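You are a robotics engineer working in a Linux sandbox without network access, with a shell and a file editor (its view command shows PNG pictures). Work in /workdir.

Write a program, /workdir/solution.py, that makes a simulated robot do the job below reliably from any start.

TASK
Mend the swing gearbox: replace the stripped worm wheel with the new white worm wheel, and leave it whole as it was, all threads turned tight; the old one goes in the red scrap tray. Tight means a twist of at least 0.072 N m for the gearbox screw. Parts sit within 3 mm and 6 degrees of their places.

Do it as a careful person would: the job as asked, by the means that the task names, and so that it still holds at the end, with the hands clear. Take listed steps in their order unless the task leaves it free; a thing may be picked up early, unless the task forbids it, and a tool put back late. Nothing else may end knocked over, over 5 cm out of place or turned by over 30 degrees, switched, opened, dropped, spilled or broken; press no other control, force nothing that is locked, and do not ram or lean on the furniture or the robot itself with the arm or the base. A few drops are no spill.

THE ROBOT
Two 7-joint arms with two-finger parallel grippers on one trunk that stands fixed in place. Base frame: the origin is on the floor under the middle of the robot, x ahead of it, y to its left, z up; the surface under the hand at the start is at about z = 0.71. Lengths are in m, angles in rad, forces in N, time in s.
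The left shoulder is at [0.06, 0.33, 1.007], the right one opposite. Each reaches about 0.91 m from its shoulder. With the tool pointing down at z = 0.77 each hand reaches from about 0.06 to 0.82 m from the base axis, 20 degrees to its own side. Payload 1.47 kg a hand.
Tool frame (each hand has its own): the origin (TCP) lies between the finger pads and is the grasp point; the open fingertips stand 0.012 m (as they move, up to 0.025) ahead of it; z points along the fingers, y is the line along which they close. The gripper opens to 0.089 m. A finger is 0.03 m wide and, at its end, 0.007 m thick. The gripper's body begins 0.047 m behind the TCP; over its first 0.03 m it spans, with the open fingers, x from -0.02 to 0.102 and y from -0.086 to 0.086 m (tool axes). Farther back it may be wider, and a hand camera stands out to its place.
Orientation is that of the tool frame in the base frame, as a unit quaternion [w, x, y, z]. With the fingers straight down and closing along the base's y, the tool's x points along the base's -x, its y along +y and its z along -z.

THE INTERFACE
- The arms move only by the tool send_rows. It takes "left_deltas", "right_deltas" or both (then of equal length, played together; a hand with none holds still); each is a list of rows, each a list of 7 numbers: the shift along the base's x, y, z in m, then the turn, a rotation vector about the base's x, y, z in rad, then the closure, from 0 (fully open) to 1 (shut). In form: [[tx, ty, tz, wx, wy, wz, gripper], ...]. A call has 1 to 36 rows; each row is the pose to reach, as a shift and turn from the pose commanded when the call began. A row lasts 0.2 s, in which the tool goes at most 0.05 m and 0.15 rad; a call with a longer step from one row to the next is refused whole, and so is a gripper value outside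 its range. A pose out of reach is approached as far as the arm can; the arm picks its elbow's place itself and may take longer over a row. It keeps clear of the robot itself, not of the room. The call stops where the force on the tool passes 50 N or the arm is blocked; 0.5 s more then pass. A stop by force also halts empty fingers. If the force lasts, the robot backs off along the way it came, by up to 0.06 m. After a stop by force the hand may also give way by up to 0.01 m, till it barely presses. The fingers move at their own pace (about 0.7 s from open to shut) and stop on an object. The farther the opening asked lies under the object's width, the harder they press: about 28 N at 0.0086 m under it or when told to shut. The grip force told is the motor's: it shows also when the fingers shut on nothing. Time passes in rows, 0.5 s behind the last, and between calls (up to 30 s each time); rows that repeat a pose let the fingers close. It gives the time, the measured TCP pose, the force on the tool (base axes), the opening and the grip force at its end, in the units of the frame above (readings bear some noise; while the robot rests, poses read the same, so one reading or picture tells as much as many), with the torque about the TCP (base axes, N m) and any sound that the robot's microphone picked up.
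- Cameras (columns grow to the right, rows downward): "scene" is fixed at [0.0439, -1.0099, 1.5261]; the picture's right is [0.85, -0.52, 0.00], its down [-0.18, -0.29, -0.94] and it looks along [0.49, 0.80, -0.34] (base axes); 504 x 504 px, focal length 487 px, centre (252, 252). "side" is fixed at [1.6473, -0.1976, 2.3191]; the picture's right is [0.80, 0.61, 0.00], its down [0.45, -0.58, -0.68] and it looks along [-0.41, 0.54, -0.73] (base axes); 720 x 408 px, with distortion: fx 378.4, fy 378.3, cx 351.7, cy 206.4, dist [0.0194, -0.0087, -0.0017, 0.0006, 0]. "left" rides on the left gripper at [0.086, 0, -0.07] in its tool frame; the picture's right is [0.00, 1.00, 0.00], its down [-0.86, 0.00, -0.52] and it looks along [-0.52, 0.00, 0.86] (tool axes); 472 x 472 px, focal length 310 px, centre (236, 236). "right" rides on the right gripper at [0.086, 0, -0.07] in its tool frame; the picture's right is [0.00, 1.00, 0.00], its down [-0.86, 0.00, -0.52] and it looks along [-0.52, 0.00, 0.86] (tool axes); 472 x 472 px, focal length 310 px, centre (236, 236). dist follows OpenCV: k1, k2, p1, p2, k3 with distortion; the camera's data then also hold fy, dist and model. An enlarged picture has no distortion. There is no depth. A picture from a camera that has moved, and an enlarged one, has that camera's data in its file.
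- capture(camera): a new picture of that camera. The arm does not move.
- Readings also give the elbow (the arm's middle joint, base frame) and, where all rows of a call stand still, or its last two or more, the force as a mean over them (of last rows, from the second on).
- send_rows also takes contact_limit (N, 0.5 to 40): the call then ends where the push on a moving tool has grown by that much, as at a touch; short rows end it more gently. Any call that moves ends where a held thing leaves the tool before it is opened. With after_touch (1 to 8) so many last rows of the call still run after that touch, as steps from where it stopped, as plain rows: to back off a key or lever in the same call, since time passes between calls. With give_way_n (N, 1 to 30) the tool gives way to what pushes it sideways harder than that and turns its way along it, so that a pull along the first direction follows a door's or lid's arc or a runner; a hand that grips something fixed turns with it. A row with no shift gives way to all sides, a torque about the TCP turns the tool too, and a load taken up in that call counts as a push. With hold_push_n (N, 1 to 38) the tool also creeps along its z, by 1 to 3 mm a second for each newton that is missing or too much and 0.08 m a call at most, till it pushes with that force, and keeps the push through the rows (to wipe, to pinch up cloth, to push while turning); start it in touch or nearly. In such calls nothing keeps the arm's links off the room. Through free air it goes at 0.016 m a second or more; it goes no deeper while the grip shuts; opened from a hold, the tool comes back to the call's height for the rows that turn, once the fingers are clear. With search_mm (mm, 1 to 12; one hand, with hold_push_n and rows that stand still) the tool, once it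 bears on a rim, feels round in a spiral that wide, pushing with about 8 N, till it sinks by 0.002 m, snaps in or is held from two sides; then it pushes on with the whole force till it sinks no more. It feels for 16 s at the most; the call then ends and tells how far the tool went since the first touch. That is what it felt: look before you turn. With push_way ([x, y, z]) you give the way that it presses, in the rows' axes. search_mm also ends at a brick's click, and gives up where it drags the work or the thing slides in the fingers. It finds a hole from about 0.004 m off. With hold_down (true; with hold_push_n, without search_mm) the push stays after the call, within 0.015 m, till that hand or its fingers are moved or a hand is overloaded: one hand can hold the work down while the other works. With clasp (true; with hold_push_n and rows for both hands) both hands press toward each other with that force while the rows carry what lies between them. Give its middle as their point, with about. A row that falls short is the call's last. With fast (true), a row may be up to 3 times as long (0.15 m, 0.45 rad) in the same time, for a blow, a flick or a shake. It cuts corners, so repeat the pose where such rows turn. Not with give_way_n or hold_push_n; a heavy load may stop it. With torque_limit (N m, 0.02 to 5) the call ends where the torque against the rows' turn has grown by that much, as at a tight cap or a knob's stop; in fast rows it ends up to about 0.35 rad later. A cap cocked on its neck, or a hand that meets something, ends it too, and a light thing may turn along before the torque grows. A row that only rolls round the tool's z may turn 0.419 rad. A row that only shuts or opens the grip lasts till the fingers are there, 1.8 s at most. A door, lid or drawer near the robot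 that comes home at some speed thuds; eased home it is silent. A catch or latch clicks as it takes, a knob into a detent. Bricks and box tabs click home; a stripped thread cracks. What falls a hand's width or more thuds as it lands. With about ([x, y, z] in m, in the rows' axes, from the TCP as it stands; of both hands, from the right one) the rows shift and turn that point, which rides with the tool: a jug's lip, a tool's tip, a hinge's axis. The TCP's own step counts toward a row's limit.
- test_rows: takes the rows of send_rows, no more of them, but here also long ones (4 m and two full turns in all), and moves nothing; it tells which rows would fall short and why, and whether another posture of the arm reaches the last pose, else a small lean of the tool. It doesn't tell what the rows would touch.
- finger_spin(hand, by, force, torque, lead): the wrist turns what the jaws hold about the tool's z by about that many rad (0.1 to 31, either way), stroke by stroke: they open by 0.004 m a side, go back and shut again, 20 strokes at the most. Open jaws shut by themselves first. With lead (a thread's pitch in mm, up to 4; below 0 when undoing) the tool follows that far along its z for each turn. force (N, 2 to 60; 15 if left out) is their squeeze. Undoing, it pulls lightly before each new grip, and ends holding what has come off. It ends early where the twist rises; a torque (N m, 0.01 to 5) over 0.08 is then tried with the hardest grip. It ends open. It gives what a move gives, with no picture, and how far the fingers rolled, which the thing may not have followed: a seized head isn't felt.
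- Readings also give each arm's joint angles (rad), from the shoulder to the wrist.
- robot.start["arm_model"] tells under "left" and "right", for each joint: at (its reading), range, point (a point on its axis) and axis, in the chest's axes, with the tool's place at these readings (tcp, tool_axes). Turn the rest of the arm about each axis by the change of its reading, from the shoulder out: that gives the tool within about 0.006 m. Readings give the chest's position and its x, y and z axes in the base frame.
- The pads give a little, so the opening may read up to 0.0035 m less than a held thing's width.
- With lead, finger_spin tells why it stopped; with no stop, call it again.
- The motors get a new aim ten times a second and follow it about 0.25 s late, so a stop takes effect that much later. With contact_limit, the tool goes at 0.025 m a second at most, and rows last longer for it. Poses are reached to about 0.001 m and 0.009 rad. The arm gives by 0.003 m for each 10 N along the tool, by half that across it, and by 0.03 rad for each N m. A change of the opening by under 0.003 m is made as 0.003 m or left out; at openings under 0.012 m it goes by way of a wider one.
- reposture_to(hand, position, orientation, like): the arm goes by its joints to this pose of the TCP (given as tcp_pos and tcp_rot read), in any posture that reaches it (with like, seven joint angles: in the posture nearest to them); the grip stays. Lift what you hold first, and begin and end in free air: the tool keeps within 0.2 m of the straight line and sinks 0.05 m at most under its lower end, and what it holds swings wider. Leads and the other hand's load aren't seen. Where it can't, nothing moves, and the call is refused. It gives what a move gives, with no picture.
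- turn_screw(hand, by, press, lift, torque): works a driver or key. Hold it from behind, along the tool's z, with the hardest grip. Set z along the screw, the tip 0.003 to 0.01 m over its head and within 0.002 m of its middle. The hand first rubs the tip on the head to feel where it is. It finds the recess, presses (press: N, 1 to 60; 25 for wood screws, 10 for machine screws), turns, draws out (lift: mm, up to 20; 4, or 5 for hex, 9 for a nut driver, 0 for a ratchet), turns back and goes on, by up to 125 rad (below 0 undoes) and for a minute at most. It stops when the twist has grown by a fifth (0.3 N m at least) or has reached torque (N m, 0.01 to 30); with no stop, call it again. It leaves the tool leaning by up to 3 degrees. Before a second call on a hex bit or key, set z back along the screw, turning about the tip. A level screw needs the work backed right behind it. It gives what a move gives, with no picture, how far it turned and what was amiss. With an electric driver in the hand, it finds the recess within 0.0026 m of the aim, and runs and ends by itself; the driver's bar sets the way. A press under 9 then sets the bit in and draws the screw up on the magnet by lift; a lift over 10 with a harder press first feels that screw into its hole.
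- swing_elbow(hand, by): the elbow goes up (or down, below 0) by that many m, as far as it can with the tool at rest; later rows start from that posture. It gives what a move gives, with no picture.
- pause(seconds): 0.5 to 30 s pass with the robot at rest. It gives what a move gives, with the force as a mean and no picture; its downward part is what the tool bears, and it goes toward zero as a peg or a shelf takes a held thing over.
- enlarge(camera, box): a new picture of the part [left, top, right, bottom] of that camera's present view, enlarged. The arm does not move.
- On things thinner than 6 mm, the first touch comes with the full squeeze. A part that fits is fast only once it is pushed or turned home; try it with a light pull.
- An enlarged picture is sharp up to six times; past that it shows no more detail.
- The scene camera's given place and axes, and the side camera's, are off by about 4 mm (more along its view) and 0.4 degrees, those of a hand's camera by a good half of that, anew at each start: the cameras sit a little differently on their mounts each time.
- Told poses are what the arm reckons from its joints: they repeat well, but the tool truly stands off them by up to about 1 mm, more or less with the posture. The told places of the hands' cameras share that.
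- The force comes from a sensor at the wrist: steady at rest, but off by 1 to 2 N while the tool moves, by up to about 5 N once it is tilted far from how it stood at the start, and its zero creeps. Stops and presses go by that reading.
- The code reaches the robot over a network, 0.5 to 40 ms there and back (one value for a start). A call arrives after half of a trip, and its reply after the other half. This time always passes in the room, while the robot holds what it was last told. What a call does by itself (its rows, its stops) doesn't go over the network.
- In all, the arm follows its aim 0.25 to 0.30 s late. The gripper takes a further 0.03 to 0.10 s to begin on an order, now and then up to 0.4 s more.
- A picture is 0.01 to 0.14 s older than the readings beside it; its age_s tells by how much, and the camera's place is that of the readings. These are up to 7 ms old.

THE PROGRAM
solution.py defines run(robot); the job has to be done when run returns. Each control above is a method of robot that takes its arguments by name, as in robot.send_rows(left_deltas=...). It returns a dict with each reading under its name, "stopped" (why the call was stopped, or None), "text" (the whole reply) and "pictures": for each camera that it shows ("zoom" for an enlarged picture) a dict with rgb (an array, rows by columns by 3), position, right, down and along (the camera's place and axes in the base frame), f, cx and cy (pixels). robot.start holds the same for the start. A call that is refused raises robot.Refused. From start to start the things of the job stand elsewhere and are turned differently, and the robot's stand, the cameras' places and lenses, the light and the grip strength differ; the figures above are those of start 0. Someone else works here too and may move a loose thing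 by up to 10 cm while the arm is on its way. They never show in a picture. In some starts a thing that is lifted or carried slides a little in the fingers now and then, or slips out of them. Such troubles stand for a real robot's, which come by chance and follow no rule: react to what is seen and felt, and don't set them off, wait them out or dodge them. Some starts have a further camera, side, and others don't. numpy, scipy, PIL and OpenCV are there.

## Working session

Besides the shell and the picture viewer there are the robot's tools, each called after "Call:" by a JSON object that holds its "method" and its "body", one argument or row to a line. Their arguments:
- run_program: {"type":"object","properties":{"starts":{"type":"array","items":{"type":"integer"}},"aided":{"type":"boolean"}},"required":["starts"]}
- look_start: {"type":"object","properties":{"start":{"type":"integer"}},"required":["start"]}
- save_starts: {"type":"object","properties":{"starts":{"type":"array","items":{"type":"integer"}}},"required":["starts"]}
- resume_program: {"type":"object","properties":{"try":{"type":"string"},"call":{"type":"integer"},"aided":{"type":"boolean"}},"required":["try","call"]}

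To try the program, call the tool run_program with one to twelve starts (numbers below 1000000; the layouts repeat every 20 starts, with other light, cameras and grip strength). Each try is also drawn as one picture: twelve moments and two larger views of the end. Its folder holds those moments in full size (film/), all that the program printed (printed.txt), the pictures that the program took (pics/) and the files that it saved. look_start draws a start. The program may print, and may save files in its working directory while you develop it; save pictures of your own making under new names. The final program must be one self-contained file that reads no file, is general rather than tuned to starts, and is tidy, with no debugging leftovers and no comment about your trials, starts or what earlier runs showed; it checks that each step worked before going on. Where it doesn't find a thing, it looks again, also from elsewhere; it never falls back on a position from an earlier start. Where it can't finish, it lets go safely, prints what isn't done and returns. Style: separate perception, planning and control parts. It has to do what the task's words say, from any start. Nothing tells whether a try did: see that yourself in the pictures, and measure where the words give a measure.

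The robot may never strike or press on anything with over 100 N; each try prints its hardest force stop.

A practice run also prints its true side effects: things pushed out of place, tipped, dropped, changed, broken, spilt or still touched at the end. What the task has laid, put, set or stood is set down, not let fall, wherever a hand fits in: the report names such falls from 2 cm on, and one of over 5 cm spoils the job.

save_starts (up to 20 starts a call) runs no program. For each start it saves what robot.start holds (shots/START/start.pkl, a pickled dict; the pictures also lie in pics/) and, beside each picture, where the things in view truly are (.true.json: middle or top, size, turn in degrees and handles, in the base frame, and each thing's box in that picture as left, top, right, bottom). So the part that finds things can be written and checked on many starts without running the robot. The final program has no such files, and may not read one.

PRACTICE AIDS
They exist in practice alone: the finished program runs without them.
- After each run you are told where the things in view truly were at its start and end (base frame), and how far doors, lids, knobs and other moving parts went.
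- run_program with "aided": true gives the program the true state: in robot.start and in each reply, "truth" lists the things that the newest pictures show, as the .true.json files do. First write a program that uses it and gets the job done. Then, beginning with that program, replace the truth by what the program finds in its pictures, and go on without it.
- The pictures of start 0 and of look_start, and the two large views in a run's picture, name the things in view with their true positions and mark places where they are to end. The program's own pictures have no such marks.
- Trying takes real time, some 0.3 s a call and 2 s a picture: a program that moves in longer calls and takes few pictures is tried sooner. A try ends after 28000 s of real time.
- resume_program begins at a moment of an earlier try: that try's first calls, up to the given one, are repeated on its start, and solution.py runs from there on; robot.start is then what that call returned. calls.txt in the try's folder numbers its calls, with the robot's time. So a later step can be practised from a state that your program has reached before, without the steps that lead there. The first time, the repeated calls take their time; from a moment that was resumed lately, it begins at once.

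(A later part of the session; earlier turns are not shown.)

```bash
cd /workdir && ls && wc -l src/*.py && cat src/a_head.py
```

```text
build.sh
pics
runs
shots
solution.py
src
start0
tmp
tools
   217 src/a_head.py
   372 src/b_sight.py
   293 src/c_plan.py
   244 src/d_control.py
  1107 src/e_job.py
   118 src/z_dev.py
  2351 total
"""Mend the swing gearbox of a pedestal fan: swap its stripped worm wheel for the new one.

The right hand takes the gearbox apart and builds it up again. The left hand holds the motor
down while the knob is pulled, brings the old wheel to the tray, and holds the screwdriver while
the right hand changes its grip on it.
"""
from contextlib import suppress
from dataclasses import dataclass, replace
from functools import partial

import cv2
import numpy as np
from scipy.optimize import least_squares
from scipy.spatial.transform import Rotation

# ---------------------------------------------------------------------------------------------
# Geometry
# ---------------------------------------------------------------------------------------------

UP = np.array([0.0, 0.0, 1.0])


class Unfinished(Exception):
    """A step of the job could not be done."""


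class Slipped(Unfinished):
    """What the hand was to hold is not, or no longer, between its fingers."""


class Missing(Unfinished):
    """A thing is not where it was looked for."""


class OutOfReach(Unfinished):
    """The arm, in the posture that it has, does not get to a pose."""


def wrap(angle):
    return (angle + np.pi) % (2 * np.pi) - np.pi


def unit(angle):
    return np.array([np.cos(angle), np.sin(angle)])


def bearing(vector):
    return float(np.arctan2(vector[1], vector[0]))


def length(vector):
    return float(np.linalg.norm(vector))


def at(xy, z):
    return np.array([xy[0], xy[1], z])


def turn(rotation_vector):
    return Rotation.from_rotvec(rotation_vector).as_matrix()


def tool_axes(heading, lean=(0, 0, 0)):
    """Axes of a tool that points down, camera side toward heading, and is then turned by lean."""
    c, s = unit(heading)
    return turn(lean) @ np.array([[c, s, 0], [s, -c, 0], [0, 0, -1.0]])


def lean_towards(direction, angle):
    """The lean that brings the wrist toward a compass direction."""
    return angle * at(unit(direction + np.pi / 2), 0)


# ---------------------------------------------------------------------------------------------
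# The shapes of the hand and of the work (m)
# ---------------------------------------------------------------------------------------------

FULL_GAP = 0.089
FINGERTIP = 0.0248
FINGER_WIDTH = 0.03
FINGER_BOXES = np.array([[[-0.015, -0.008, 0.012], [0.015, 0.008, FINGERTIP]],
                         [[-0.015, -0.014, -0.005], [0.015, 0.014, 0.012]],
                         [[-0.015, -0.035, -0.047], [0.015, 0.035, -0.005]]])
BODY_BOXES = np.array([[[-0.02, -0.086, -0.077], [0.102, 0.086, -0.047]],
                       [[-0.045, -0.086, -0.3], [0.102, 0.086, -0.077]]])
CAMERA_PLACE = np.array([0.086, 0.0, -0.07])
CAMERA_AXES = np.array([[0, 1, 0], [-0.856, 0, -0.517], [-0.517, 0, 0.856]])
SHOULDERS = {"left": np.array([0.06, 0.33]), "right": np.array([0.06, -0.33])}

TABLE = 0.71
BOARD_TOP = TABLE + 0.008
FOOT_TOP = TABLE + 0.014
TRAY_FLOOR = TABLE + 0.004
HOUSING_TOP = TABLE + 0.063
SPINDLE_TOP = TABLE + 0.113
PLATE = 0.0037
PLATE_TOP = HOUSING_TOP + PLATE
PLATE_EDGE = 0.038
HEAD = 0.0036
HEAD_TOP = PLATE_TOP + HEAD
PITCH = 0.0007
THREAD = 0.005
RACK_TOP = BOARD_TOP + 0.007
SCREW_LAYOUT = np.array([[0.030, 0.031], [-0.030, 0.031], [-0.030, -0.031]])
MOTOR_CORNERS = np.array([[0.027, 0.022], [0.027, -0.022]])
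RACK_LAYOUT = np.array([[-0.032, 0], [0, 0], [0.032, 0]])
DRIVER_AXIS = TABLE + 0.0235
DRIVER_SLOPE = np.radians(3.4)
HANDLE_WIDTH = 0.0335
NECK_WIDTH = 0.0274
SHAFT_RADIUS = 0.003
DRIVER_REACH = 0.176

# Upright boxes as (along, across, half the length, half the width, top, whether a part can lie on it).
# Those of the motor count from the spindle, those of the board from the screwdriver's butt.
MOTOR_BLOCKS = ((0.05, 0, 0.1, 0.055, FOOT_TOP, True),
                (0, 0, 0.039, 0.038, PLATE_TOP, True),
                (0, 0, 0.0135, 0.0135, TABLE + 0.126, False),
                (0.085, -0.016, 0.037, 0.034, TABLE + 0.088, False),
                (0.09, -0.016, 0.06, 0.008, TABLE + 0.06, False))
BOARD_BLOCKS = ((0.102, 0.048, 0.1125, 0.08, BOARD_TOP, True),
                (0.152, 0.093, 0.045, 0.009, RACK_TOP, True),
                (0.055, 0, 0.055, 0.016, DRIVER_AXIS + 0.016, False),
                (0.155, 0, 0.05, 0.006, DRIVER_AXIS, False))
EASEL_BLOCKS = tuple((-0.14, 0.25 + 0.65 * height, 0.21, 0.1, TABLE + height + 0.03, False)
                     for height in np.arange(0, 0.25, 0.03))

WHOLE, FAR, NEAR = 0, 1, -1
EITHER, BRIGHT, DARK = 0, 1, -1


@dataclass(frozen=True)
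class Rim:
    """A circular edge: how far under the top it lies, which half shows, how its inside looks."""
    radius: float
    drop: float = 0.0
    arc: int = WHOLE
    shade: int = EITHER


@dataclass(frozen=True)
class Shape:
    """A turned part's outline as (height, radius) steps, and the tilts at which it can lie.

    Heights count from the middle of its widest stretch, which is where a fallen part is gripped.
    """
    outline: tuple
    tilts: tuple

    @property
    def width(self):
        return 2 * max(radius for _, radius in self.outline)

    @property
    def thickness(self):
        return 2 * max(height for height, radius in self.outline if 2 * radius == self.width)

    def extent(self, angle):
        """How far the part reaches from its middle in a direction that makes an angle with its foot end."""
        return max(radius * np.sin(angle) - height * np.cos(angle) for height, radius in self.outline)


def shape(outline_mm, tilts_degrees):
    return Shape(tuple((height / 1000, radius / 1000) for height, radius in outline_mm),
                 tuple(np.radians(tilts_degrees)))


@dataclass(frozen=True)
class Part:
    """A part of the gearbox: its size, how deep the fingers take it, and where its foot sits."""
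    name: str
    height: float
    width: float
    depth: float
    seat: float
    colour: str
    rims: tuple
    shape: Shape = None
    slack: float = 0.016

    @property
    def hang(self):
        """How far the foot hangs under the grasp point."""
        return FINGERTIP + self.height - self.depth

    @property
    def open_gap(self):
        return self.width + self.slack

    @property
    def clear(self):
        """The height of the grasp point at which the foot passes well over the spindle."""
        return SPINDLE_TOP + 0.018 + self.hang


WHEEL_RIMS = (Rim(0.0074), Rim(0.003, shade=DARK))
WHEEL_SHAPE = shape([(-9.5, 7.3), (-5, 7.3), (-5, 14), (5, 14), (5, 7.4), (26.5, 7.4)], [0, 33, 108, 180])
KNOB = Part("knob", 0.026, 0.0216, 0.019, TABLE + 0.100, "white",
            (Rim(0.009, shade=BRIGHT), Rim(0.0109, 0.0023, shade=BRIGHT)),
            shape([(-19, 7.6), (-7, 7.6), (-4.7, 10.9), (4.7, 10.9), (7, 9)], [0, 78, 90, 180]))
COVER = Part("cover", 0.031, 0.0268, 0.017, HOUSING_TOP, "grey",
             (Rim(0.0135), Rim(0.0029, shade=DARK)))
COLLAR = Part("collar", 0.010, 0.0187, 0.0088, TABLE + 0.080, "yellow",
              (Rim(0.0095), Rim(0.003, 0.0003)),
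              shape([(-5, 9.5), (5, 9.5)], [0, 90]))
OLD_WHEEL = Part("stripped wheel", 0.036, 0.0145, 0.015, TABLE + 0.044, "yellow", WHEEL_RIMS, WHEEL_SHAPE)
NEW_WHEEL = Part("white wheel", 0.036, 0.0145, 0.015, TABLE + 0.044, "white", WHEEL_RIMS, WHEEL_SHAPE)
SCREW = Part("screw", 0.015, 0.0087, 0.006, HEAD_TOP + THREAD - 0.015, "grey",
             (Rim(0.0036, shade=BRIGHT), Rim(0.0027, shade=DARK),
              Rim(0.0045, 0.001, FAR, BRIGHT), Rim(0.0045, HEAD, NEAR)),
             shape([(-12.4, 1.9), (-11.6, 2.5), (-1.5, 2.5), (-1.5, 4.5), (1.5, 4.5), (2.6, 3.6)], [77, 180]),
             slack=0.0065)
HELD_SCREW = replace(SCREW, rims=(Rim(0.0045, 0.001, FAR), Rim(0.0028)))
THREADED_HOLE = (Rim(0.0024, shade=DARK),)
PLAIN_HOLE = (Rim(0.0028, shade=DARK),)
COVERED_HOLE = (Rim(0.0028),)
```

```bash
cd /workdir && cat src/d_control.py
```

```text
# ---------------------------------------------------------------------------------------------
# Control
# ---------------------------------------------------------------------------------------------

class Arm:
    """One arm with its gripper and camera.

    The pose that it is meant to have is a place (aim), a heading, a lean and the fingers' gap.
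    Rows count from the pose that the robot holds as commanded; origin is the reckoning of that.
    level is how much too high the robot tells the hand's places, and hang is how far the foot of
    what the hand holds lies under the grasp point.
    """

    def __init__(self, robot, side):
        self.robot, self.side = robot, side
        self.camera = Camera(robot.start["pictures"][side])
        self.level = self.hang = self.heading = 0.0
        self.read(robot.start)
        self.gap = min(self.opening + 0.0005, FULL_GAP)
        self.unloaded = self.force
        self.sync()

    def read(self, reply):
        self.reply = reply
        w, x, y, z = reply[self.side + "_tcp_rot"]
        self.place = reply[self.side + "_tcp_pos"] - self.level * UP
        self.axes = Rotation.from_quat([x, y, z, w]).as_matrix()
        self.force = np.array(reply.get(self.side + "_mean force", reply[self.side + "_ft_force"]))
        self.twist = reply[self.side + "_torque"][2]
        self.opening = reply[self.side + "_opening"]
        self.joints = np.array(reply[self.side + "_joint angles"])
        self.roll = self.joints[6]

    def measured(self):
        """The place, heading and lean as read; the wrist's roll tells which way round it stands."""
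        pivot = np.cross(-UP, self.axes[:, 2])
        lean = pivot / max(length(pivot), 1e-9) * np.arctan2(length(pivot), -self.axes[2, 2])
        near = self.heading
        if length(lean) < 0.3:
            near = azimuth(self.side, self.place) + (self.roll if self.side == "left" else -self.roll)
        return self.place, near + wrap(bearing((turn(-lean) @ self.axes)[:, 0]) - near), lean

    def sync(self):
        self.aim, self.heading, self.lean = self.origin = self.measured()

    def pose(self, place=None, heading=None, lean=None, gap=None):
        """A pose that is like the present one wherever nothing else is given."""
        return (self.aim if place is None else np.array(place, float),
                self.heading if heading is None else heading,
                self.lean if lean is None else np.array(lean, float),
                self.gap if gap is None else gap)

    def interpolate(self, route, step):
        """Cut a route into poses that lie one row apart."""
        last, poses = self.origin, []
        for place, heading, lean, gap in route:
            shift, roll, tilt = length(place - last[0]), abs(heading - last[1]), length(lean - last[2])
            only_rolls = shift < 0.003 and tilt < 0.01 and length(lean) < 0.01
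            count = int(np.ceil(max(1, shift / step, (tilt + roll) / (0.41 if only_rolls else 0.14))))
            for k in range(1, count + 1):
                poses.append((*(a + (b - a) * k / count for a, b in zip(last, (place, heading, lean))), gap))
            last = (place, heading, lean)
        return poses

    def rows(self, poses):
        """Poses as the robot takes them, with each turn continuing the one before."""
        start, spin, rows = tool_axes(*self.origin[1:]), np.zeros(3), []
        for place, heading, lean, gap in poses:
            short = Rotation.from_matrix(tool_axes(heading, lean) @ start.T).as_rotvec()
            long = short * (1 - 2 * np.pi / max(length(short), 1e-9))
            spin = short if length(short - spin) < length(long - spin) else long
            closure = np.clip(1 - gap / FULL_GAP, 0, 1)
            rows.append([float(value) for value in (*(place - self.origin[0]), *spin, closure)])
        return {self.side + "_deltas": rows}

    def can_follow(self, route):
        return "short" not in self.robot.test_rows(**self.rows(route))["text"]

    def follow(self, route, step=0.04, steady=False, **options):
        """Go along a route; returns why the robot stopped early, if it did.

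        Unless steady is set, the hand's readings in free air correct the reckoning.
        """
        poses = self.interpolate(route, step)
        for first in range(0, len(poses), 36):
            batch = poses[first:first + 36]
            self.read(self.robot.send_rows(**self.rows(batch), **options))
            self.aim, self.heading, self.lean, self.gap = batch[-1]
            stopped = self.reply["stopped"]
            if stopped:
                self.sync()
                if "left the tool" in stopped:
                    raise Slipped(f"what the {self.side} hand held has slipped from it")
                if not options:
                    raise Unfinished(f"the {self.side} arm {stopped}")
                return stopped
            if "out of reach" in self.reply["text"]:
                self.sync()
                if length(self.aim - batch[-1][0]) > 0.004:
                    raise OutOfReach(f"the {self.side} arm does not reach {batch[-1][0].round(3)}")
            else:
                loaded = steady or length(self.force) > 3.5
                trust = 0 if loaded else 0.3 if length(self.place - self.aim) < 0.002 else 1
                self.origin = tuple(a + trust * (b - a) for a, b in zip(batch[-1], self.measured()))
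        return None

    def move(self, place=None, heading=None, lean=None, gap=None, dwell=0, step=0.04, **options):
        return self.follow([self.pose(place, heading, lean, gap)] * (1 + dwell), step, **options)

    def rise(self, z, step=0.04):
        self.move(at(self.aim, max(z, self.aim[2])), step=step)

    def stay(self, count, **options):
        """Send rows that stand still."""
        self.read(self.robot.send_rows(**self.rows([(*self.origin, self.gap)] * count), **options))
        if self.reply["stopped"] or options:
            self.sync()

    def grip(self, gap):
        self.gap = gap
        self.stay(3)

    def touch(self, goal, force, slow=0.011):
        """Go straight toward a goal, the last stretch slowly, till the hand is pushed back.

        Tells whether it was.
        """
        start, heading, lean, _ = self.pose()
        distance = max(length(goal - start), 1e-6)
        way = (goal - start) / distance
        route = [self.pose(goal - short * way) for short in np.arange(0, min(slow, distance), 0.0015)[::-1]]
        stopped = self.follow(route, contact_limit=force)
        if stopped and "on the row's line" in stopped:
            self.origin = (start + way * ((self.place - start) @ way), heading, lean)
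            self.aim, self.heading, self.lean = self.origin
        return bool(stopped)

    def feel_down(self, z, force, play, borne=True, rings=2):
        """Lower what the hand holds to a height at which it is borne, or which it only passes.

        Where it catches more than play above, the hand tries a little to one side after the other.
        Tells whether it got there.
        """
        caught, places = np.inf, []
        while True:
            self.touch(at(self.aim, z - 0.004 * borne), force, slow=np.inf)
            if self.place[2] < z + play:
                return self.place[2] > z - 0.003
            if self.place[2] < caught - 0.0015:
                caught, places = self.place[2], surroundings(self.aim[:2], 0.00095, rings)[1:]
            if not places:
                return False
            free = self.aim[2] + 0.0015
            self.follow([self.pose(at(self.aim, free)), *[self.pose(at(places.pop(0), free))] * 2], steady=True)

    def bear(self, way, force):
        """Shift in small steps till the hand bears on something with a force."""
        for _ in range(5):
            if (self.unloaded - self.force) @ way < force:
                self.move(self.aim + 0.0004 * way, steady=True)

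    def feel_top(self, top, heading):
        """Bring the shut fingers down on a thing's top; returns how much higher it is felt."""
        self.travel(top + (FINGERTIP + 0.012) * UP, heading, gap=0)
        if not self.touch(top + (FINGERTIP - 0.008) * UP, 2, slow=0.016):
            raise Missing("the fingers did not meet what they felt for")
        return self.place[2] - FINGERTIP - top[2]

    def press(self, force, sound):
        """Press down step by step, giving way sideways, till a sound comes or the push is that hard."""
        for _ in range(45):
            if sound in self.reply["text"] or -self.pull > force:
                break
            self.move(self.aim + at(0.0001 * self.force, -0.001), steady=True)
        self.move(self.place + 0.004 * UP, step=0.004, steady=True)

    def draw_up(self, distance, force, step):
        """Pull upward step by step; tells whether the hand rose that far before it took that force."""
        start = self.place[2]
        for _ in range(30):
            if self.place[2] > start + distance or self.pull > force:
                break
            self.move(self.aim + step * UP, steady=True)
        return self.place[2] > start + distance

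    @property
    def pull(self):
        """How hard the hand is drawn down, as against its last stop in free air."""
        return self.unloaded[2] - self.force[2]

    def travel(self, place, heading, height=CRUISE, gap=None):
        """Go up to a height, across, and down to a pose with the fingers pointing down.

        The hand goes gently if it is laden, and feels its way where it comes down among the things.
        """
        upright, step = np.zeros(3), 0.02 if self.laden else 0.04
        start, over = at(self.aim, max(height, self.aim[2])), at(place, max(height, place[2]))
        low = at(place, np.clip(LOW, place[2], over[2]))
        route = [self.pose(start, lean=upright)]
        meanwhile = 0.14 * length(over - start) / step
        partway = heading - np.clip(heading - self.heading, -meanwhile, meanwhile)
        if abs(partway - self.heading) > 0.3:
            route.append(self.pose(start, partway, upright, gap))
        route += [self.pose(over, heading, upright, gap), self.pose(low, heading, upright, gap)]
        self.follow(route, step)
        if low[2] > place[2] and self.move(place, contact_limit=8):
            raise Unfinished(f"something is in the way of the {self.side} hand")
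        self.unloaded = self.force

    def rest(self):
        """Go out of the way and take up the plain posture, in two goes if the elbow has swung far."""
        place = RESTS[self.side]
        heading = azimuth(self.side, place)
        with suppress(OutOfReach):
            self.rise(CRUISE)
            self.move(place, np.clip(self.heading, heading - 1.5, heading + 1.5), np.zeros(3))
        x, y, z, w = Rotation.from_matrix(tool_axes(heading)).as_quat()
        plain = np.array([-heading if self.side == "left" else heading, 0, 0, 2, 0, 1.3, 0])
        for like in ((self.joints + plain) / 2, plain) if abs(self.joints[0] - plain[0]) > 1.4 else (plain,):
            self.read(self.robot.reposture_to(hand=self.side, position=place.tolist(),
                                              orientation=[w, x, y, z], like=like.tolist()))
            self.sync()

    @property
    def laden(self):
        return self.gap == 0 and self.opening > 0.003

    def holds(self, width, play=0.0025):
        return self.laden and abs(self.opening - width) < play

    def turn_screw(self, **options):
        self.read(self.robot.turn_screw(hand=self.side, **options))
        self.sync()
        return self.reply["stopped"] or ""

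    def look(self, point=None, radius=None):
        """A view from the hand's camera, enlarged around a point if one is given."""
        if point is None:
            picture = self.robot.capture(camera=self.side)["pictures"][self.side]
        else:
            box = self.camera.box_around((point - self.place) @ self.axes, radius)
            picture = self.robot.enlarge(camera=self.side, box=box)["pictures"]["zoom"]
        return self.camera.view({**picture, "position": picture["position"] - self.level * UP})
```

```bash
cd /workdir && sed -n 1,560p src/e_job.py
```

```text
# ---------------------------------------------------------------------------------------------
# Keeping track of the things on the bench
# ---------------------------------------------------------------------------------------------

@dataclass
class Standing:
    """A loose part: its top, the heading to grip it with, and whether its height is made sure of.

    A part that has been handled counts as fallen until it is seen to stand upright.
    """
    top: np.ndarray
    heading: float
    gauged: bool = False
    fallen: bool = True


class Scout:
    """Takes the hands' cameras round the bench and keeps what they have shown.

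    A part that is not among the loose ones sits on the spindle. lifts tells for each screw in the
    gearbox how far it stands over its seat; racked names the screws that stand in the rack; a screw
    is among the loose parts only when it has gone astray. cradle is how the screwdriver lies in its
    place on the board, and driver is how it was last seen.
    """

    def __init__(self, left, right):
        self.left, self.right = left, right
        self.gearbox = self.cradle = self.driver = self.bench = None
        self.lifts = {0: 0.0, 1: 0.0, 2: 0.0}
        self.racked = set()
        self.loose = {}
        self.spots = {}
        self.blocked = []

    def search(self, arm, name, near, recognise):
        """Look around a place from one lookout after the other till recognise(view) finds a thing."""
        for place, heading in lookouts(arm.side, near[:2]):
            arm.travel(place, heading)
            found = recognise(arm.look())
            if found is not None:
                return found
        raise Missing(f"the {name} is not to be seen")

    def search_gearbox(self, near):
        def recognise(view):
            for top, _ in find_part(view, KNOB, at(near, KNOB.seat + KNOB.height), 0.3, count=4):
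                close = self.right.look(at(top, HEAD_TOP), 0.075)
                top, score = find_part(close, KNOB, top, 0.008)[0]
                if score > 0.6 and find_pattern(close, SCREW_LAYOUT, self.marks(), top[:2], 0.006).count >= 2:
                    return top[:2]
            return None

        centre = self.search(self.right, "gearbox", near, recognise)
        for side in (1.2, 0.5, -0.5, -1.2):
            seen = self.sight_gearbox(centre, None, 0.012, azimuth("right", centre) + side)[1]
            if seen.count == 3:
                return seen
        raise Missing("the gearbox's three screws are not to be seen")

    def search_part(self, arm, part, near):
        def recognise(view):
            seen = [find_part(arm.look(top, 0.04), part, top, 0.008)[0]
                    for top, _ in find_part(view, part, near, 0.22, count=3)
                    if all(length(top[:2] - other[:2]) > 0.02 for other in self.others(part))]
            top, score = max(seen, key=lambda sighting: sighting[1], default=(None, 0))
            return top if score > 0.8 else None

        return self.search(arm, part.name, near, recognise)

    def search_fallen(self, arm, part, near):
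        """Search the bench for a part that may lie any way, passing over the things that are known."""
        blocks = fixtures(self.gearbox, self.cradle)
        rack = laid_out(RACK_LAYOUT, rack_place(self.cradle), self.cradle.direction)
        known = [*self.others(part), *(at(rack[screw], RACK_TOP) for screw in self.racked),
                 *(at(hole, HEAD_TOP) for hole in self.gearbox.holes),
                 *(at(self.driver.butt + along * unit(self.driver.direction), DRIVER_AXIS)
                   for along in np.arange(0.01, 0.2, 0.01))]

        def is_new(view, place):
            apart = min(length(view.ground(view.pixel(top), place[2]) - place[:2]) for top in known)
            return apart > 0.01 and is_on_bench(self.cradle, place[:2]) and room_at(place + 0.02 * UP, blocks) > -0.003

        def recognise(view):
            places = [place for place in find_oddments(view, part, near, 0.28, count=30) if is_new(view, place)]
            leads = [self.make_out([arm.look(place, 0.035)], part, place) for place in places[:8]]
            leads = sorted(filter(None, leads), key=lambda lead: -lead.score)[:3]
            return next(filter(None, (self.examine(arm, part, lead.middle) for lead in leads)), None)

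        return self.search(arm, part.name, near, recognise)

    def examine(self, arm, part, near):
        """Look from close by how a part lies around a place; None if it is not there.

        Only the right camera is calibrated well enough for its views from two sides to be joined.
        """
        near, views = at(near, TABLE + part.shape.width / 2), []
        for heading in azimuth(arm.side, near) + np.array([-1.0, 1.2] if arm is self.right else [-1.0]):
            arm.travel(inspection_place(arm.side, near[:2], heading, near[2] + 0.03), heading, gap=0)
            views.append(arm.look(near, 0.04))
        return self.make_out(views, part, near)

    def make_out(self, views, part, near):
        blocks = fixtures(self.gearbox, self.cradle)
        lying = find_lying(views, part, near, 0.016, floors_around(near[:2], blocks))
        return lying if lying.score > 0.7 and room_at(lying.middle + 0.01 * UP, blocks) > 0 else None

    def obstacles(self, part):
        """What the hand has to keep clear of while it gets at a part."""
        loose = [Block(standing.top[:2], 0, (PLATE_EDGE if other is COVER else 0.014,) * 2, standing.top[2])
                 for other, standing in self.loose.items() if other is not part]
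        return fixtures(self.gearbox, self.cradle) + loose

    def others(self, part):
        """The tops of the loose parts but one."""
        return [standing.top for other, standing in self.loose.items() if other is not part]

    def lose(self, part, near):
        """Note that a part lies somewhere around a place."""
        self.loose[part] = Standing(at(near, TABLE + part.height), np.pi)

    def search_driver(self, near):
        return self.search(self.right, "screwdriver", near, lambda view: find_driver(view, near, 0.3))

    def search_tray(self, near):
        return self.search(self.left, "tray", near, lambda view: find_tray(view, near, 0.3))

    def survey(self):
        """Find what the job needs, calibrate the right camera, and choose where to put parts down."""
        arm = self.right
        self.gearbox = self.search_gearbox(WORK_AREAS["right"])
        heading = square_heading(self.gearbox, azimuth("right", self.gearbox.centre) + np.pi / 2)
        arm.level += arm.feel_top(at(self.gearbox.centre, KNOB.seat + KNOB.height), heading)
        arm.stay(1)
        arm.sync()
        if not arm.camera.calibrate([self.inspect(heading), self.inspect(heading - np.pi)]):
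            raise Unfinished("two views of the gearbox do not agree")

        self.driver = self.search_driver(WORK_AREAS["right"])
        self.cradle = self.locate_driver()
        on_board = at(board_spot(self.cradle), BOARD_TOP + NEW_WHEEL.height)
        self.loose[NEW_WHEEL] = Standing(self.search_part(arm, NEW_WHEEL, on_board), np.pi, fallen=False)

        front = np.array([self.cradle.butt[0] - 0.1, self.gearbox.centre[1]])
        place = within_reach("right", front - [0.04, 0], LOOKOUT)
        arm.travel(place, nearest_heading("right", place, np.pi), gap=0)
        grid = Grid(front, 0.3, 0.003)
        self.bench = grid, clutter(arm.look(), grid)

        self.inspect()
        for part in (OLD_WHEEL, COVER, COLLAR, KNOB, NEW_WHEEL):
            self.choose_spot(part)

    def choose_spot(self, part):
        """Choose where on the bench a part is put down; the left hand has to reach the stripped wheel."""
        def room(thing):
            return 0.055 if thing is COVER else 0.02

        taken = [(spot, room(other)) for other, spot in self.spots.items() if other is not part]
        taken += [(spot, 0.04) for spot in (*self.blocked, turning_place(self.cradle))]
        sides = ("left", "right") if part is OLD_WHEEL else ("right",)
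        self.spots[part] = free_spot(*self.bench, self.gearbox, self.cradle, taken, room(part), sides)

    def marks(self):
        """What there is to see at each of the gearbox's three screw holes, and at what height."""
        hole = (THREADED_HOLE, HOUSING_TOP) if COVER in self.loose else (COVERED_HOLE, PLATE_TOP)
        return [(SCREW.rims, HEAD_TOP + self.lifts[screw]) if screw in self.lifts else hole for screw in range(3)]

    def sight(self, layout, marks, near, within, axis, heading):
        """Look straight down on a place for a pattern; returns view and pattern."""
        arm = self.right
        arm.travel(inspection_place("right", near[:2], heading, near[2]), heading)
        view = arm.look(near, within + 0.05)
        return view, find_pattern(view, layout, marks, near[:2], within, axis)

    def sight_gearbox(self, near, axis, within, heading):
        return self.sight(SCREW_LAYOUT, self.marks(), at(near, PLATE_TOP), within, axis, heading)

    def inspect(self, heading=None):
        """Take the gearbox's place anew, looking round for it if it is gone; returns view and pattern."""
        known = self.gearbox
        heading = work_heading(known) if heading is None else heading
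        view, seen = self.sight_gearbox(known.centre, known.axis, 0.012, heading)
        for guess in surroundings(known.centre, 0.08) if seen.count < 2 else ():
            seen = self.sight_gearbox(guess, known.axis, 0.05, heading)[1]
            if seen.count == 3:
                view, seen = self.sight_gearbox(seen.centre, seen.axis, 0.012, heading)
                break
        if seen.count < 2:
            raise Unfinished("the gearbox is not to be seen")
        self.gearbox = seen
        return view, seen

    def inspect_rack(self):
        """The screw rack as it is now, and the heading to work at it with."""
        marks = [(SCREW.rims, BOARD_TOP + SCREW.height) if screw in self.racked else (PLAIN_HOLE, RACK_TOP)
                 for screw in range(3)]
        near, axis = at(rack_place(self.cradle), RACK_TOP), self.cradle.direction
        for aside, within in ((0, 0.014), (1, 0.014), (-1, 0.014), (0, 0.06)):
            heading = nearest_heading("right", near, axis + aside)
            seen = self.sight(RACK_LAYOUT, marks, near, within, axis, heading)[1]
            if seen.count == 3 or aside and seen.count == 2:
                return seen, heading
        raise Missing("the screw rack is not to be seen")

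    def inspect_cover(self):
        """The loose cover's pose, by its three screw holes."""
        plate = self.loose[COVER].top + (PLATE - COVER.height) * UP
        for aside in (0, 1.2, -1.2):
            heading = nearest_heading("right", plate, self.loose[COVER].heading + aside)
            seen = self.sight(SCREW_LAYOUT, [(PLAIN_HOLE, plate[2])] * 3, plate, 0.005, None, heading)[1]
            if seen.count == 3:
                return seen
        raise Missing("the cover's screw holes are not to be seen")

    def hover(self, arm, part, top, aside=0.0):
        """Look at a part from above its top or from beside that; returns view, top and score."""
        heading = nearest_heading(arm.side, top, self.loose[part].heading)
        across = unit(heading + np.pi / 2)
        place = at(top[:2] - aside * across * np.sign(across @ unit(azimuth(arm.side, top))), top[2] + HOVER)
        arm.travel(place, heading, CRUISE if length(top[:2] - arm.aim[:2]) > 0.07 else 0, part.open_gap)
        view = arm.look(top, 0.035)
        return (view, *find_part(view, part, top, 0.018)[0])

    def locate(self, arm, part):
        """Take the place of a loose part anew, and leave the hand hovering over it."""
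        known = self.loose[part]
        for _ in range(5):
            view, top, score = self.hover(arm, part, known.top)
            if score > 0.8 and known.gauged and length(top - known.top) < 0.009:
                known.top = top
                return known
            if score > 0.8:
                side_view, side_top, score = self.hover(arm, part, top, aside=0.06)
                top = crossing([(view, top), (side_view, side_top)])
            known.gauged = score > 0.8 and -0.005 < top[2] - part.height - TABLE < 0.03
            known.top = top if known.gauged else self.search_part(arm, part, known.top)
        raise Missing(f"the {part.name} is not to be seen from close by")

    def locate_fallen(self, arm, part):
        """How a part lies; it is searched for if it is not where it was."""
        known = self.loose[part]
        lying = self.examine(arm, part, known.top) or self.search_fallen(arm, part, known.top)
        known.top = lying.middle + (part.height - part.shape.extent(0)) * UP
        return lying

    def locate_driver(self):
        """Take the lying driver's place anew, and leave the right hand hovering over its handle."""
        for _ in range(4):
            known = self.driver
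            reverse = is_reversed(known)
            place, heading = handle_pose(known, 0.022 + 0.06 * reverse, reverse)
            self.right.travel(within_reach("right", place, place[2] + 0.13), heading, gap=0.052)
            seen = find_driver(self.right.look(), known.butt, 0.15)
            self.driver = seen or self.search_driver(known.butt)
            if seen and length(seen.butt - known.butt) < 0.01:
                return seen
        raise Missing("the screwdriver is not to be seen from close by")


# ---------------------------------------------------------------------------------------------
# Handling the parts
# ---------------------------------------------------------------------------------------------

SNAP_WAY = 0.0015
ROUNDS = 7


class Gleaner:
    """Picks up a part that has fallen, whichever way it lies, and turns it over bit by bit.

    middle is where the middle of the part last seized is in the tool's axes.
    """

    def __init__(self, scout):
        self.scout, self.right = scout, scout.right
        self.carried = self.middle = None
        self.misses = 0

    def next_pinch(self, arm, part, lying):
        """The best grip on a part, or the next best for each time that the fingers have missed."""
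        choices = pinches(arm.side, part, lying, self.scout.obstacles(part))
        self.misses += 1
        return choices[(self.misses - 1) % len(choices)]

    def seize(self, arm, part, lying):
        """Grip a fallen part and lift it; returns the grip."""
        pinch = self.next_pinch(arm, part, lying)
        arm.travel(pinch.place + 0.02 * UP, pinch.heading, gap=pinch.gap)
        if arm.touch(pinch.place, 2, slow=0.02):
            arm.move(arm.aim + 0.001 * UP, steady=True)
        if arm.place[2] < pinch.place[2] + 0.004:
            arm.grip(0)
        if not arm.holds(pinch.width, play=0.0025 if pinch.righting else 0.7 * pinch.width):
            arm.grip(pinch.gap)
            raise Missing(f"the fingers do not get at the fallen {part.name}")
        self.carried, self.misses = (arm, part), 0
        self.middle = (lying.middle - arm.place) @ arm.axes * [1, 0, 1]
        arm.rise(arm.aim[2] + 0.03, step=0.01)
        return pinch

    def lean_heading(self, point, angle):
        """A heading at which the right hand, coming from its rest, can lean over a point with the seized part."""
        arm, blocks = self.right, self.scout.obstacles(self.carried[1])
        arm.rest()
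        for heading in leaning_headings(point, self.middle, angle, arm.opening, blocks):
            if arm.can_follow([arm.pose(*leaning(point + rise * UP, self.middle, heading, share * angle))
                               for rise, share in ((0.16, 0), (0.04, 0), (0.04, 1), (0, 1), (0.06, 1), (0.06, 0))]):
                return heading
        raise Unfinished("there is no room to turn a fallen part over")

    def lean_over(self, point, heading, angle):
        """Bring the seized part's middle to a point, with the fingers raised by an angle."""
        arm = self.carried[0]
        arm.travel(leaning(point + 0.02 * UP, self.middle, heading, 0)[0], heading)
        arm.move(*leaning(point + 0.02 * UP, self.middle, heading, angle))
        arm.move(arm.aim - 0.02 * UP, dwell=2)
        arm.unloaded = arm.force

    def withdraw(self):
        """Open the fingers, draw them back along themselves, and bring them upright above the part."""
        arm = self.carried[0]
        self.carried = None
        arm.grip(arm.opening + 0.009)
        arm.move(arm.aim - 0.035 * arm.axes[:, 2], step=0.01)
        arm.rise(arm.aim[2] + 0.05)
        arm.move(lean=np.zeros(3))
        arm.rest()

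    def lay(self, xy, heading, angle=0.0):
        """Lower the seized part till it is borne, and let go of it."""
        arm, part = self.carried
        self.lean_over(at(xy, TABLE + 0.04), nearest_heading(arm.side, xy, heading), angle)
        if not arm.touch(arm.aim - 0.042 * UP, 2, slow=np.inf):
            raise Unfinished(f"the {part.name} is not borne where it was to lie")
        self.scout.lose(part, xy)
        self.withdraw()

    def turn_over(self, lying, pinch):
        """Lay the seized part down nearer to upright, or else so that the next grip can turn it."""
        xy, angle = turning_place(self.scout.cradle), min(lying.tilt, MOST_LEAN) * pinch.righting
        self.lay(xy, self.lean_heading(at(xy, TABLE + 0.01), angle) + pinch.twist, angle)

    def stand_up(self, part):
        """Get a fallen part to stand upright in the open."""
        scout = self.scout
        for _ in range(ROUNDS):
            lying = scout.locate_fallen(self.right, part)
            if lying.tilt == 0 and is_in_the_open(lying.middle[:2], scout.gearbox, scout.cradle):
                standing = scout.loose[part]
                standing.heading, standing.fallen = self.next_pinch(self.right, part, lying).heading, False
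                return
            self.turn_over(lying, self.seize(self.right, part, lying))
        raise Unfinished(f"the {part.name} does not stand up")

    def park(self):
        """Lay the seized part, if there is one, on the bench."""
        if self.carried:
            (arm, part), scout = self.carried, self.scout
            if arm.laden:
                self.lay(scout.spots[OLD_WHEEL if part is SCREW else part], work_heading(scout.gearbox))
            else:
                scout.lose(part, arm.place)
                self.carried = None


class Fitter:
    """Takes parts off the spindle, stands them on the bench, and puts them on the spindle.

    fits tells for each part the hand's heading, from the gearbox's axis, with which it goes on.
    """

    def __init__(self, scout, gleaner):
        self.scout, self.left, self.right, self.gleaner = scout, scout.left, scout.right, gleaner
        self.fits = {}
        self.carried = None

    def grasp(self, arm, part, top, heading):
        """From above a part, go down around it and grip it."""
        grasp = top + (FINGERTIP - part.depth) * UP
        arm.move(top + (FINGERTIP + 0.012) * UP, heading, np.zeros(3), part.open_gap)
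        if arm.touch(grasp, 4) and arm.place[2] > grasp[2] + 0.003:
            raise Unfinished(f"the fingers met something beside the {part.name}")
        arm.grip(0)
        if not arm.holds(part.width):
            arm.grip(part.open_gap)
            raise Missing(f"the fingers did not find the {part.name}")
        arm.hang = arm.place[2] - top[2] + part.height

    def grasp_on_spindle(self, part, heading):
        arm, gearbox = self.right, self.scout.gearbox
        top = at(gearbox.centre, part.seat + part.height)
        arm.travel(at(top, SPINDLE_TOP + FINGERTIP + 0.035), heading, gap=part.open_gap)
        self.grasp(arm, part, top, heading)
        self.fits[part] = arm.measured()[1] - gearbox.axis

    def check_hold(self, part):
        """Make sure that a part is in the right hand and has not slid in it."""
        arm = self.right
        top = arm.place + (FINGERTIP - part.depth) * arm.axes[:, 2]
        seen, score = find_part(arm.look(top, 0.025), part, top, 0.008, by_colour=False)[0]
        if not arm.holds(part.width):
            raise Slipped(f"the {part.name} is not in the hand")
        if score > 0.7 and length(seen - top) > 0.0025:
            raise Unfinished(f"the {part.name} has slid in the fingers")

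    def pull_knob(self):
        """Pull the knob loose with the right hand while the left one holds the gearbox down."""
        left, right = self.left, self.right
        for hold in hold_downs(self.scout.gearbox):
            route = [left.pose(hold.backed_off(*distances), hold.heading, hold.lean, 0)
                     for distances in ((0.1, 0.17), (0.03, 0.03), (0, 0.01))]
            halfway = left.pose((left.aim + route[0][0]) / 2, (left.heading + hold.heading) / 2, hold.lean / 2, 0)
            if left.can_follow([halfway, *route, left.pose(hold.backed_off(0, -0.008), hold.heading, hold.lean)]):
                break
        else:
            raise Unfinished("the left hand cannot get to the gearbox to hold it down")
        self.grasp_on_spindle(KNOB, nearest_heading("right", hold.press, hold.side + np.pi))
        try:
            left.follow(route)
            if not left.touch(hold.backed_off(0, -0.01), 5):
                raise Unfinished("the left hand does not bear on the gearbox")
            left.stay(7, hold_push_n=24, push_way=[0, 0, -1], hold_down=True)
            seated = right.aim
            if not right.draw_up(0.005, 36, 0.002):
                right.move(seated)
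                raise Unfinished("the knob does not come off")
        except Unfinished:
            right.grip(KNOB.open_gap)
            raise
        finally:
            left.follow(route[::-1])
            left.rest()

    def lift_off(self, part):
        """Draw the part in the right hand up off the spindle; one that is held back is left on it."""
        arm, start = self.right, self.right.aim
        if arm.touch(start + 0.012 * UP, 15) or arm.pull > 2.5:
            arm.move(start, step=0.002)
            arm.grip(part.open_gap)
            raise Unfinished(f"the {part.name} does not come off")
        arm.rise(part.clear, step=0.012)
        if not arm.holds(part.width):
            raise Slipped(f"the {part.name} has slipped from the hand")
        self.scout.lose(part, arm.aim)
        self.carried = arm, part

    def take_off(self, part):
        self.scout.inspect()
        if part is KNOB:
            self.pull_knob()
        else:
            self.grasp_on_spindle(part, work_heading(self.scout.gearbox))
        self.lift_off(part)

    def pick_up(self, arm, part):
        if self.scout.loose[part].fallen and part.shape:
            self.gleaner.stand_up(part)
        self.scout.loose[part].fallen = True
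        standing = self.scout.locate(arm, part)
        if part is COVER:
            cover = self.scout.inspect_cover()
            standing.heading = cover_heading(self.scout.gearbox, cover)
            self.fits[part] = standing.heading - cover.axis
            self.scout.locate(arm, part)
        self.grasp(arm, part, standing.top, nearest_heading(arm.side, standing.top, standing.heading))
        if part in self.fits:
            self.fits[part] += wrap(arm.measured()[1] - standing.heading)
        self.carried, self.gleaner.misses = (arm, part), 0
        arm.rise(arm.aim[2] + 0.025, step=0.01)

    def fetch(self, arm, part):
        """Get a part into the hand; if it is not where it was thought, it is next sought elsewhere."""
        scout = self.scout
        if self.carried == (arm, part):
            return
        if part in scout.loose:
            self.pick_up(arm, part)
            return
        try:
            self.take_off(part)
        except Missing:
            scout.lose(part, scout.gearbox.centre)
            raise

    def set_down(self, xy, floor):
        """Stand the carried part on the bench or in the tray, and see that it stands there."""
        arm, part = self.carried
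        z = floor + part.hang
        arm.travel(at(xy, z + 0.045), nearest_heading(arm.side, xy, arm.heading), part.clear)
        if arm.touch(at(xy, z - 0.005), 3) and arm.place[2] > z + 0.012:
            self.scout.blocked.append(xy)
            self.scout.choose_spot(part)
            raise Unfinished(f"something is in the way of the {part.name}")
        standing = self.scout.loose[part] = Standing(at(xy, floor + part.height), arm.measured()[1])
        arm.grip(part.open_gap)
        self.carried = None
        arm.rise(standing.top[2] + HOVER)
        top, score = find_part(arm.look(standing.top, 0.035), part, standing.top, 0.014)[0]
        if score < 0.8:
            raise Unfinished(f"the {part.name} does not stand where it was put")
        standing.top, standing.gauged, standing.fallen = top, True, False

    def park(self):
        """Stand the carried part on its spot of the bench; one that slipped over the spindle is sought there."""
        if not self.carried:
            return
        (arm, part), scout = self.carried, self.scout
        if arm.holds(part.width):
            self.set_down(scout.spots[part], TABLE)
            return
        self.carried = None
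        if length(arm.place[:2] - scout.gearbox.centre) < 0.005:
            del scout.loose[part]
        else:
            scout.lose(part, arm.place)

    def square_cover(self):
        """Turn the cover, held just over the housing, till its edge is in line with the screw holes."""
        arm = self.right
        facing = square_heading(self.scout.gearbox, arm.heading)
        for _ in range(3):
            foot = arm.place - COVER.hang * UP
            seen = find_edge(arm.look(foot + at(PLATE_EDGE * unit(facing), 0), 0.03), foot, PLATE_EDGE, facing)
            if seen is None or abs(facing - seen) < 0.004:
                return
            arm.move(heading=arm.heading + facing - seen, dwell=2, steady=True)

    def put_on(self, part):
        """Bring the carried part to its seat on the spindle; the hand still holds it afterwards."""
        arm, scout = self.right, self.scout
        gearbox = scout.inspect()[1]
        heading = nearest_heading("right", gearbox.centre, gearbox.axis + self.fits[part]) if part in self.fits else None
        arm.move(at(gearbox.centre, part.clear), heading)
        self.check_hold(part)
        arm.move(at(gearbox.centre, SPINDLE_TOP + 0.004 + part.hang), dwell=1)
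        del scout.loose[part]
        self.carried = None
        seat = part.seat + arm.hang
        if part is COVER and arm.feel_down(seat + 0.008, 4, 0.002, borne=False):
            self.square_cover()
            arm.bear(at(-unit(gearbox.axis), 0), 1.5)
        if not arm.feel_down(seat + SNAP_WAY * (part is KNOB), 4, 0.0012 if part is COVER else 0.0025):
            self.lift_off(part)
            raise Unfinished(f"the {part.name} does not go down to its seat")

    def release(self, part):
        self.right.grip(part.open_gap)
        self.right.rise(CRUISE)

    def remove(self, part):
        self.fetch(self.right, part)
        self.park()

    def mount(self, part):
        self.fetch(self.right, part)
        self.put_on(part)
        self.release(part)

    def mount_cover(self):
```

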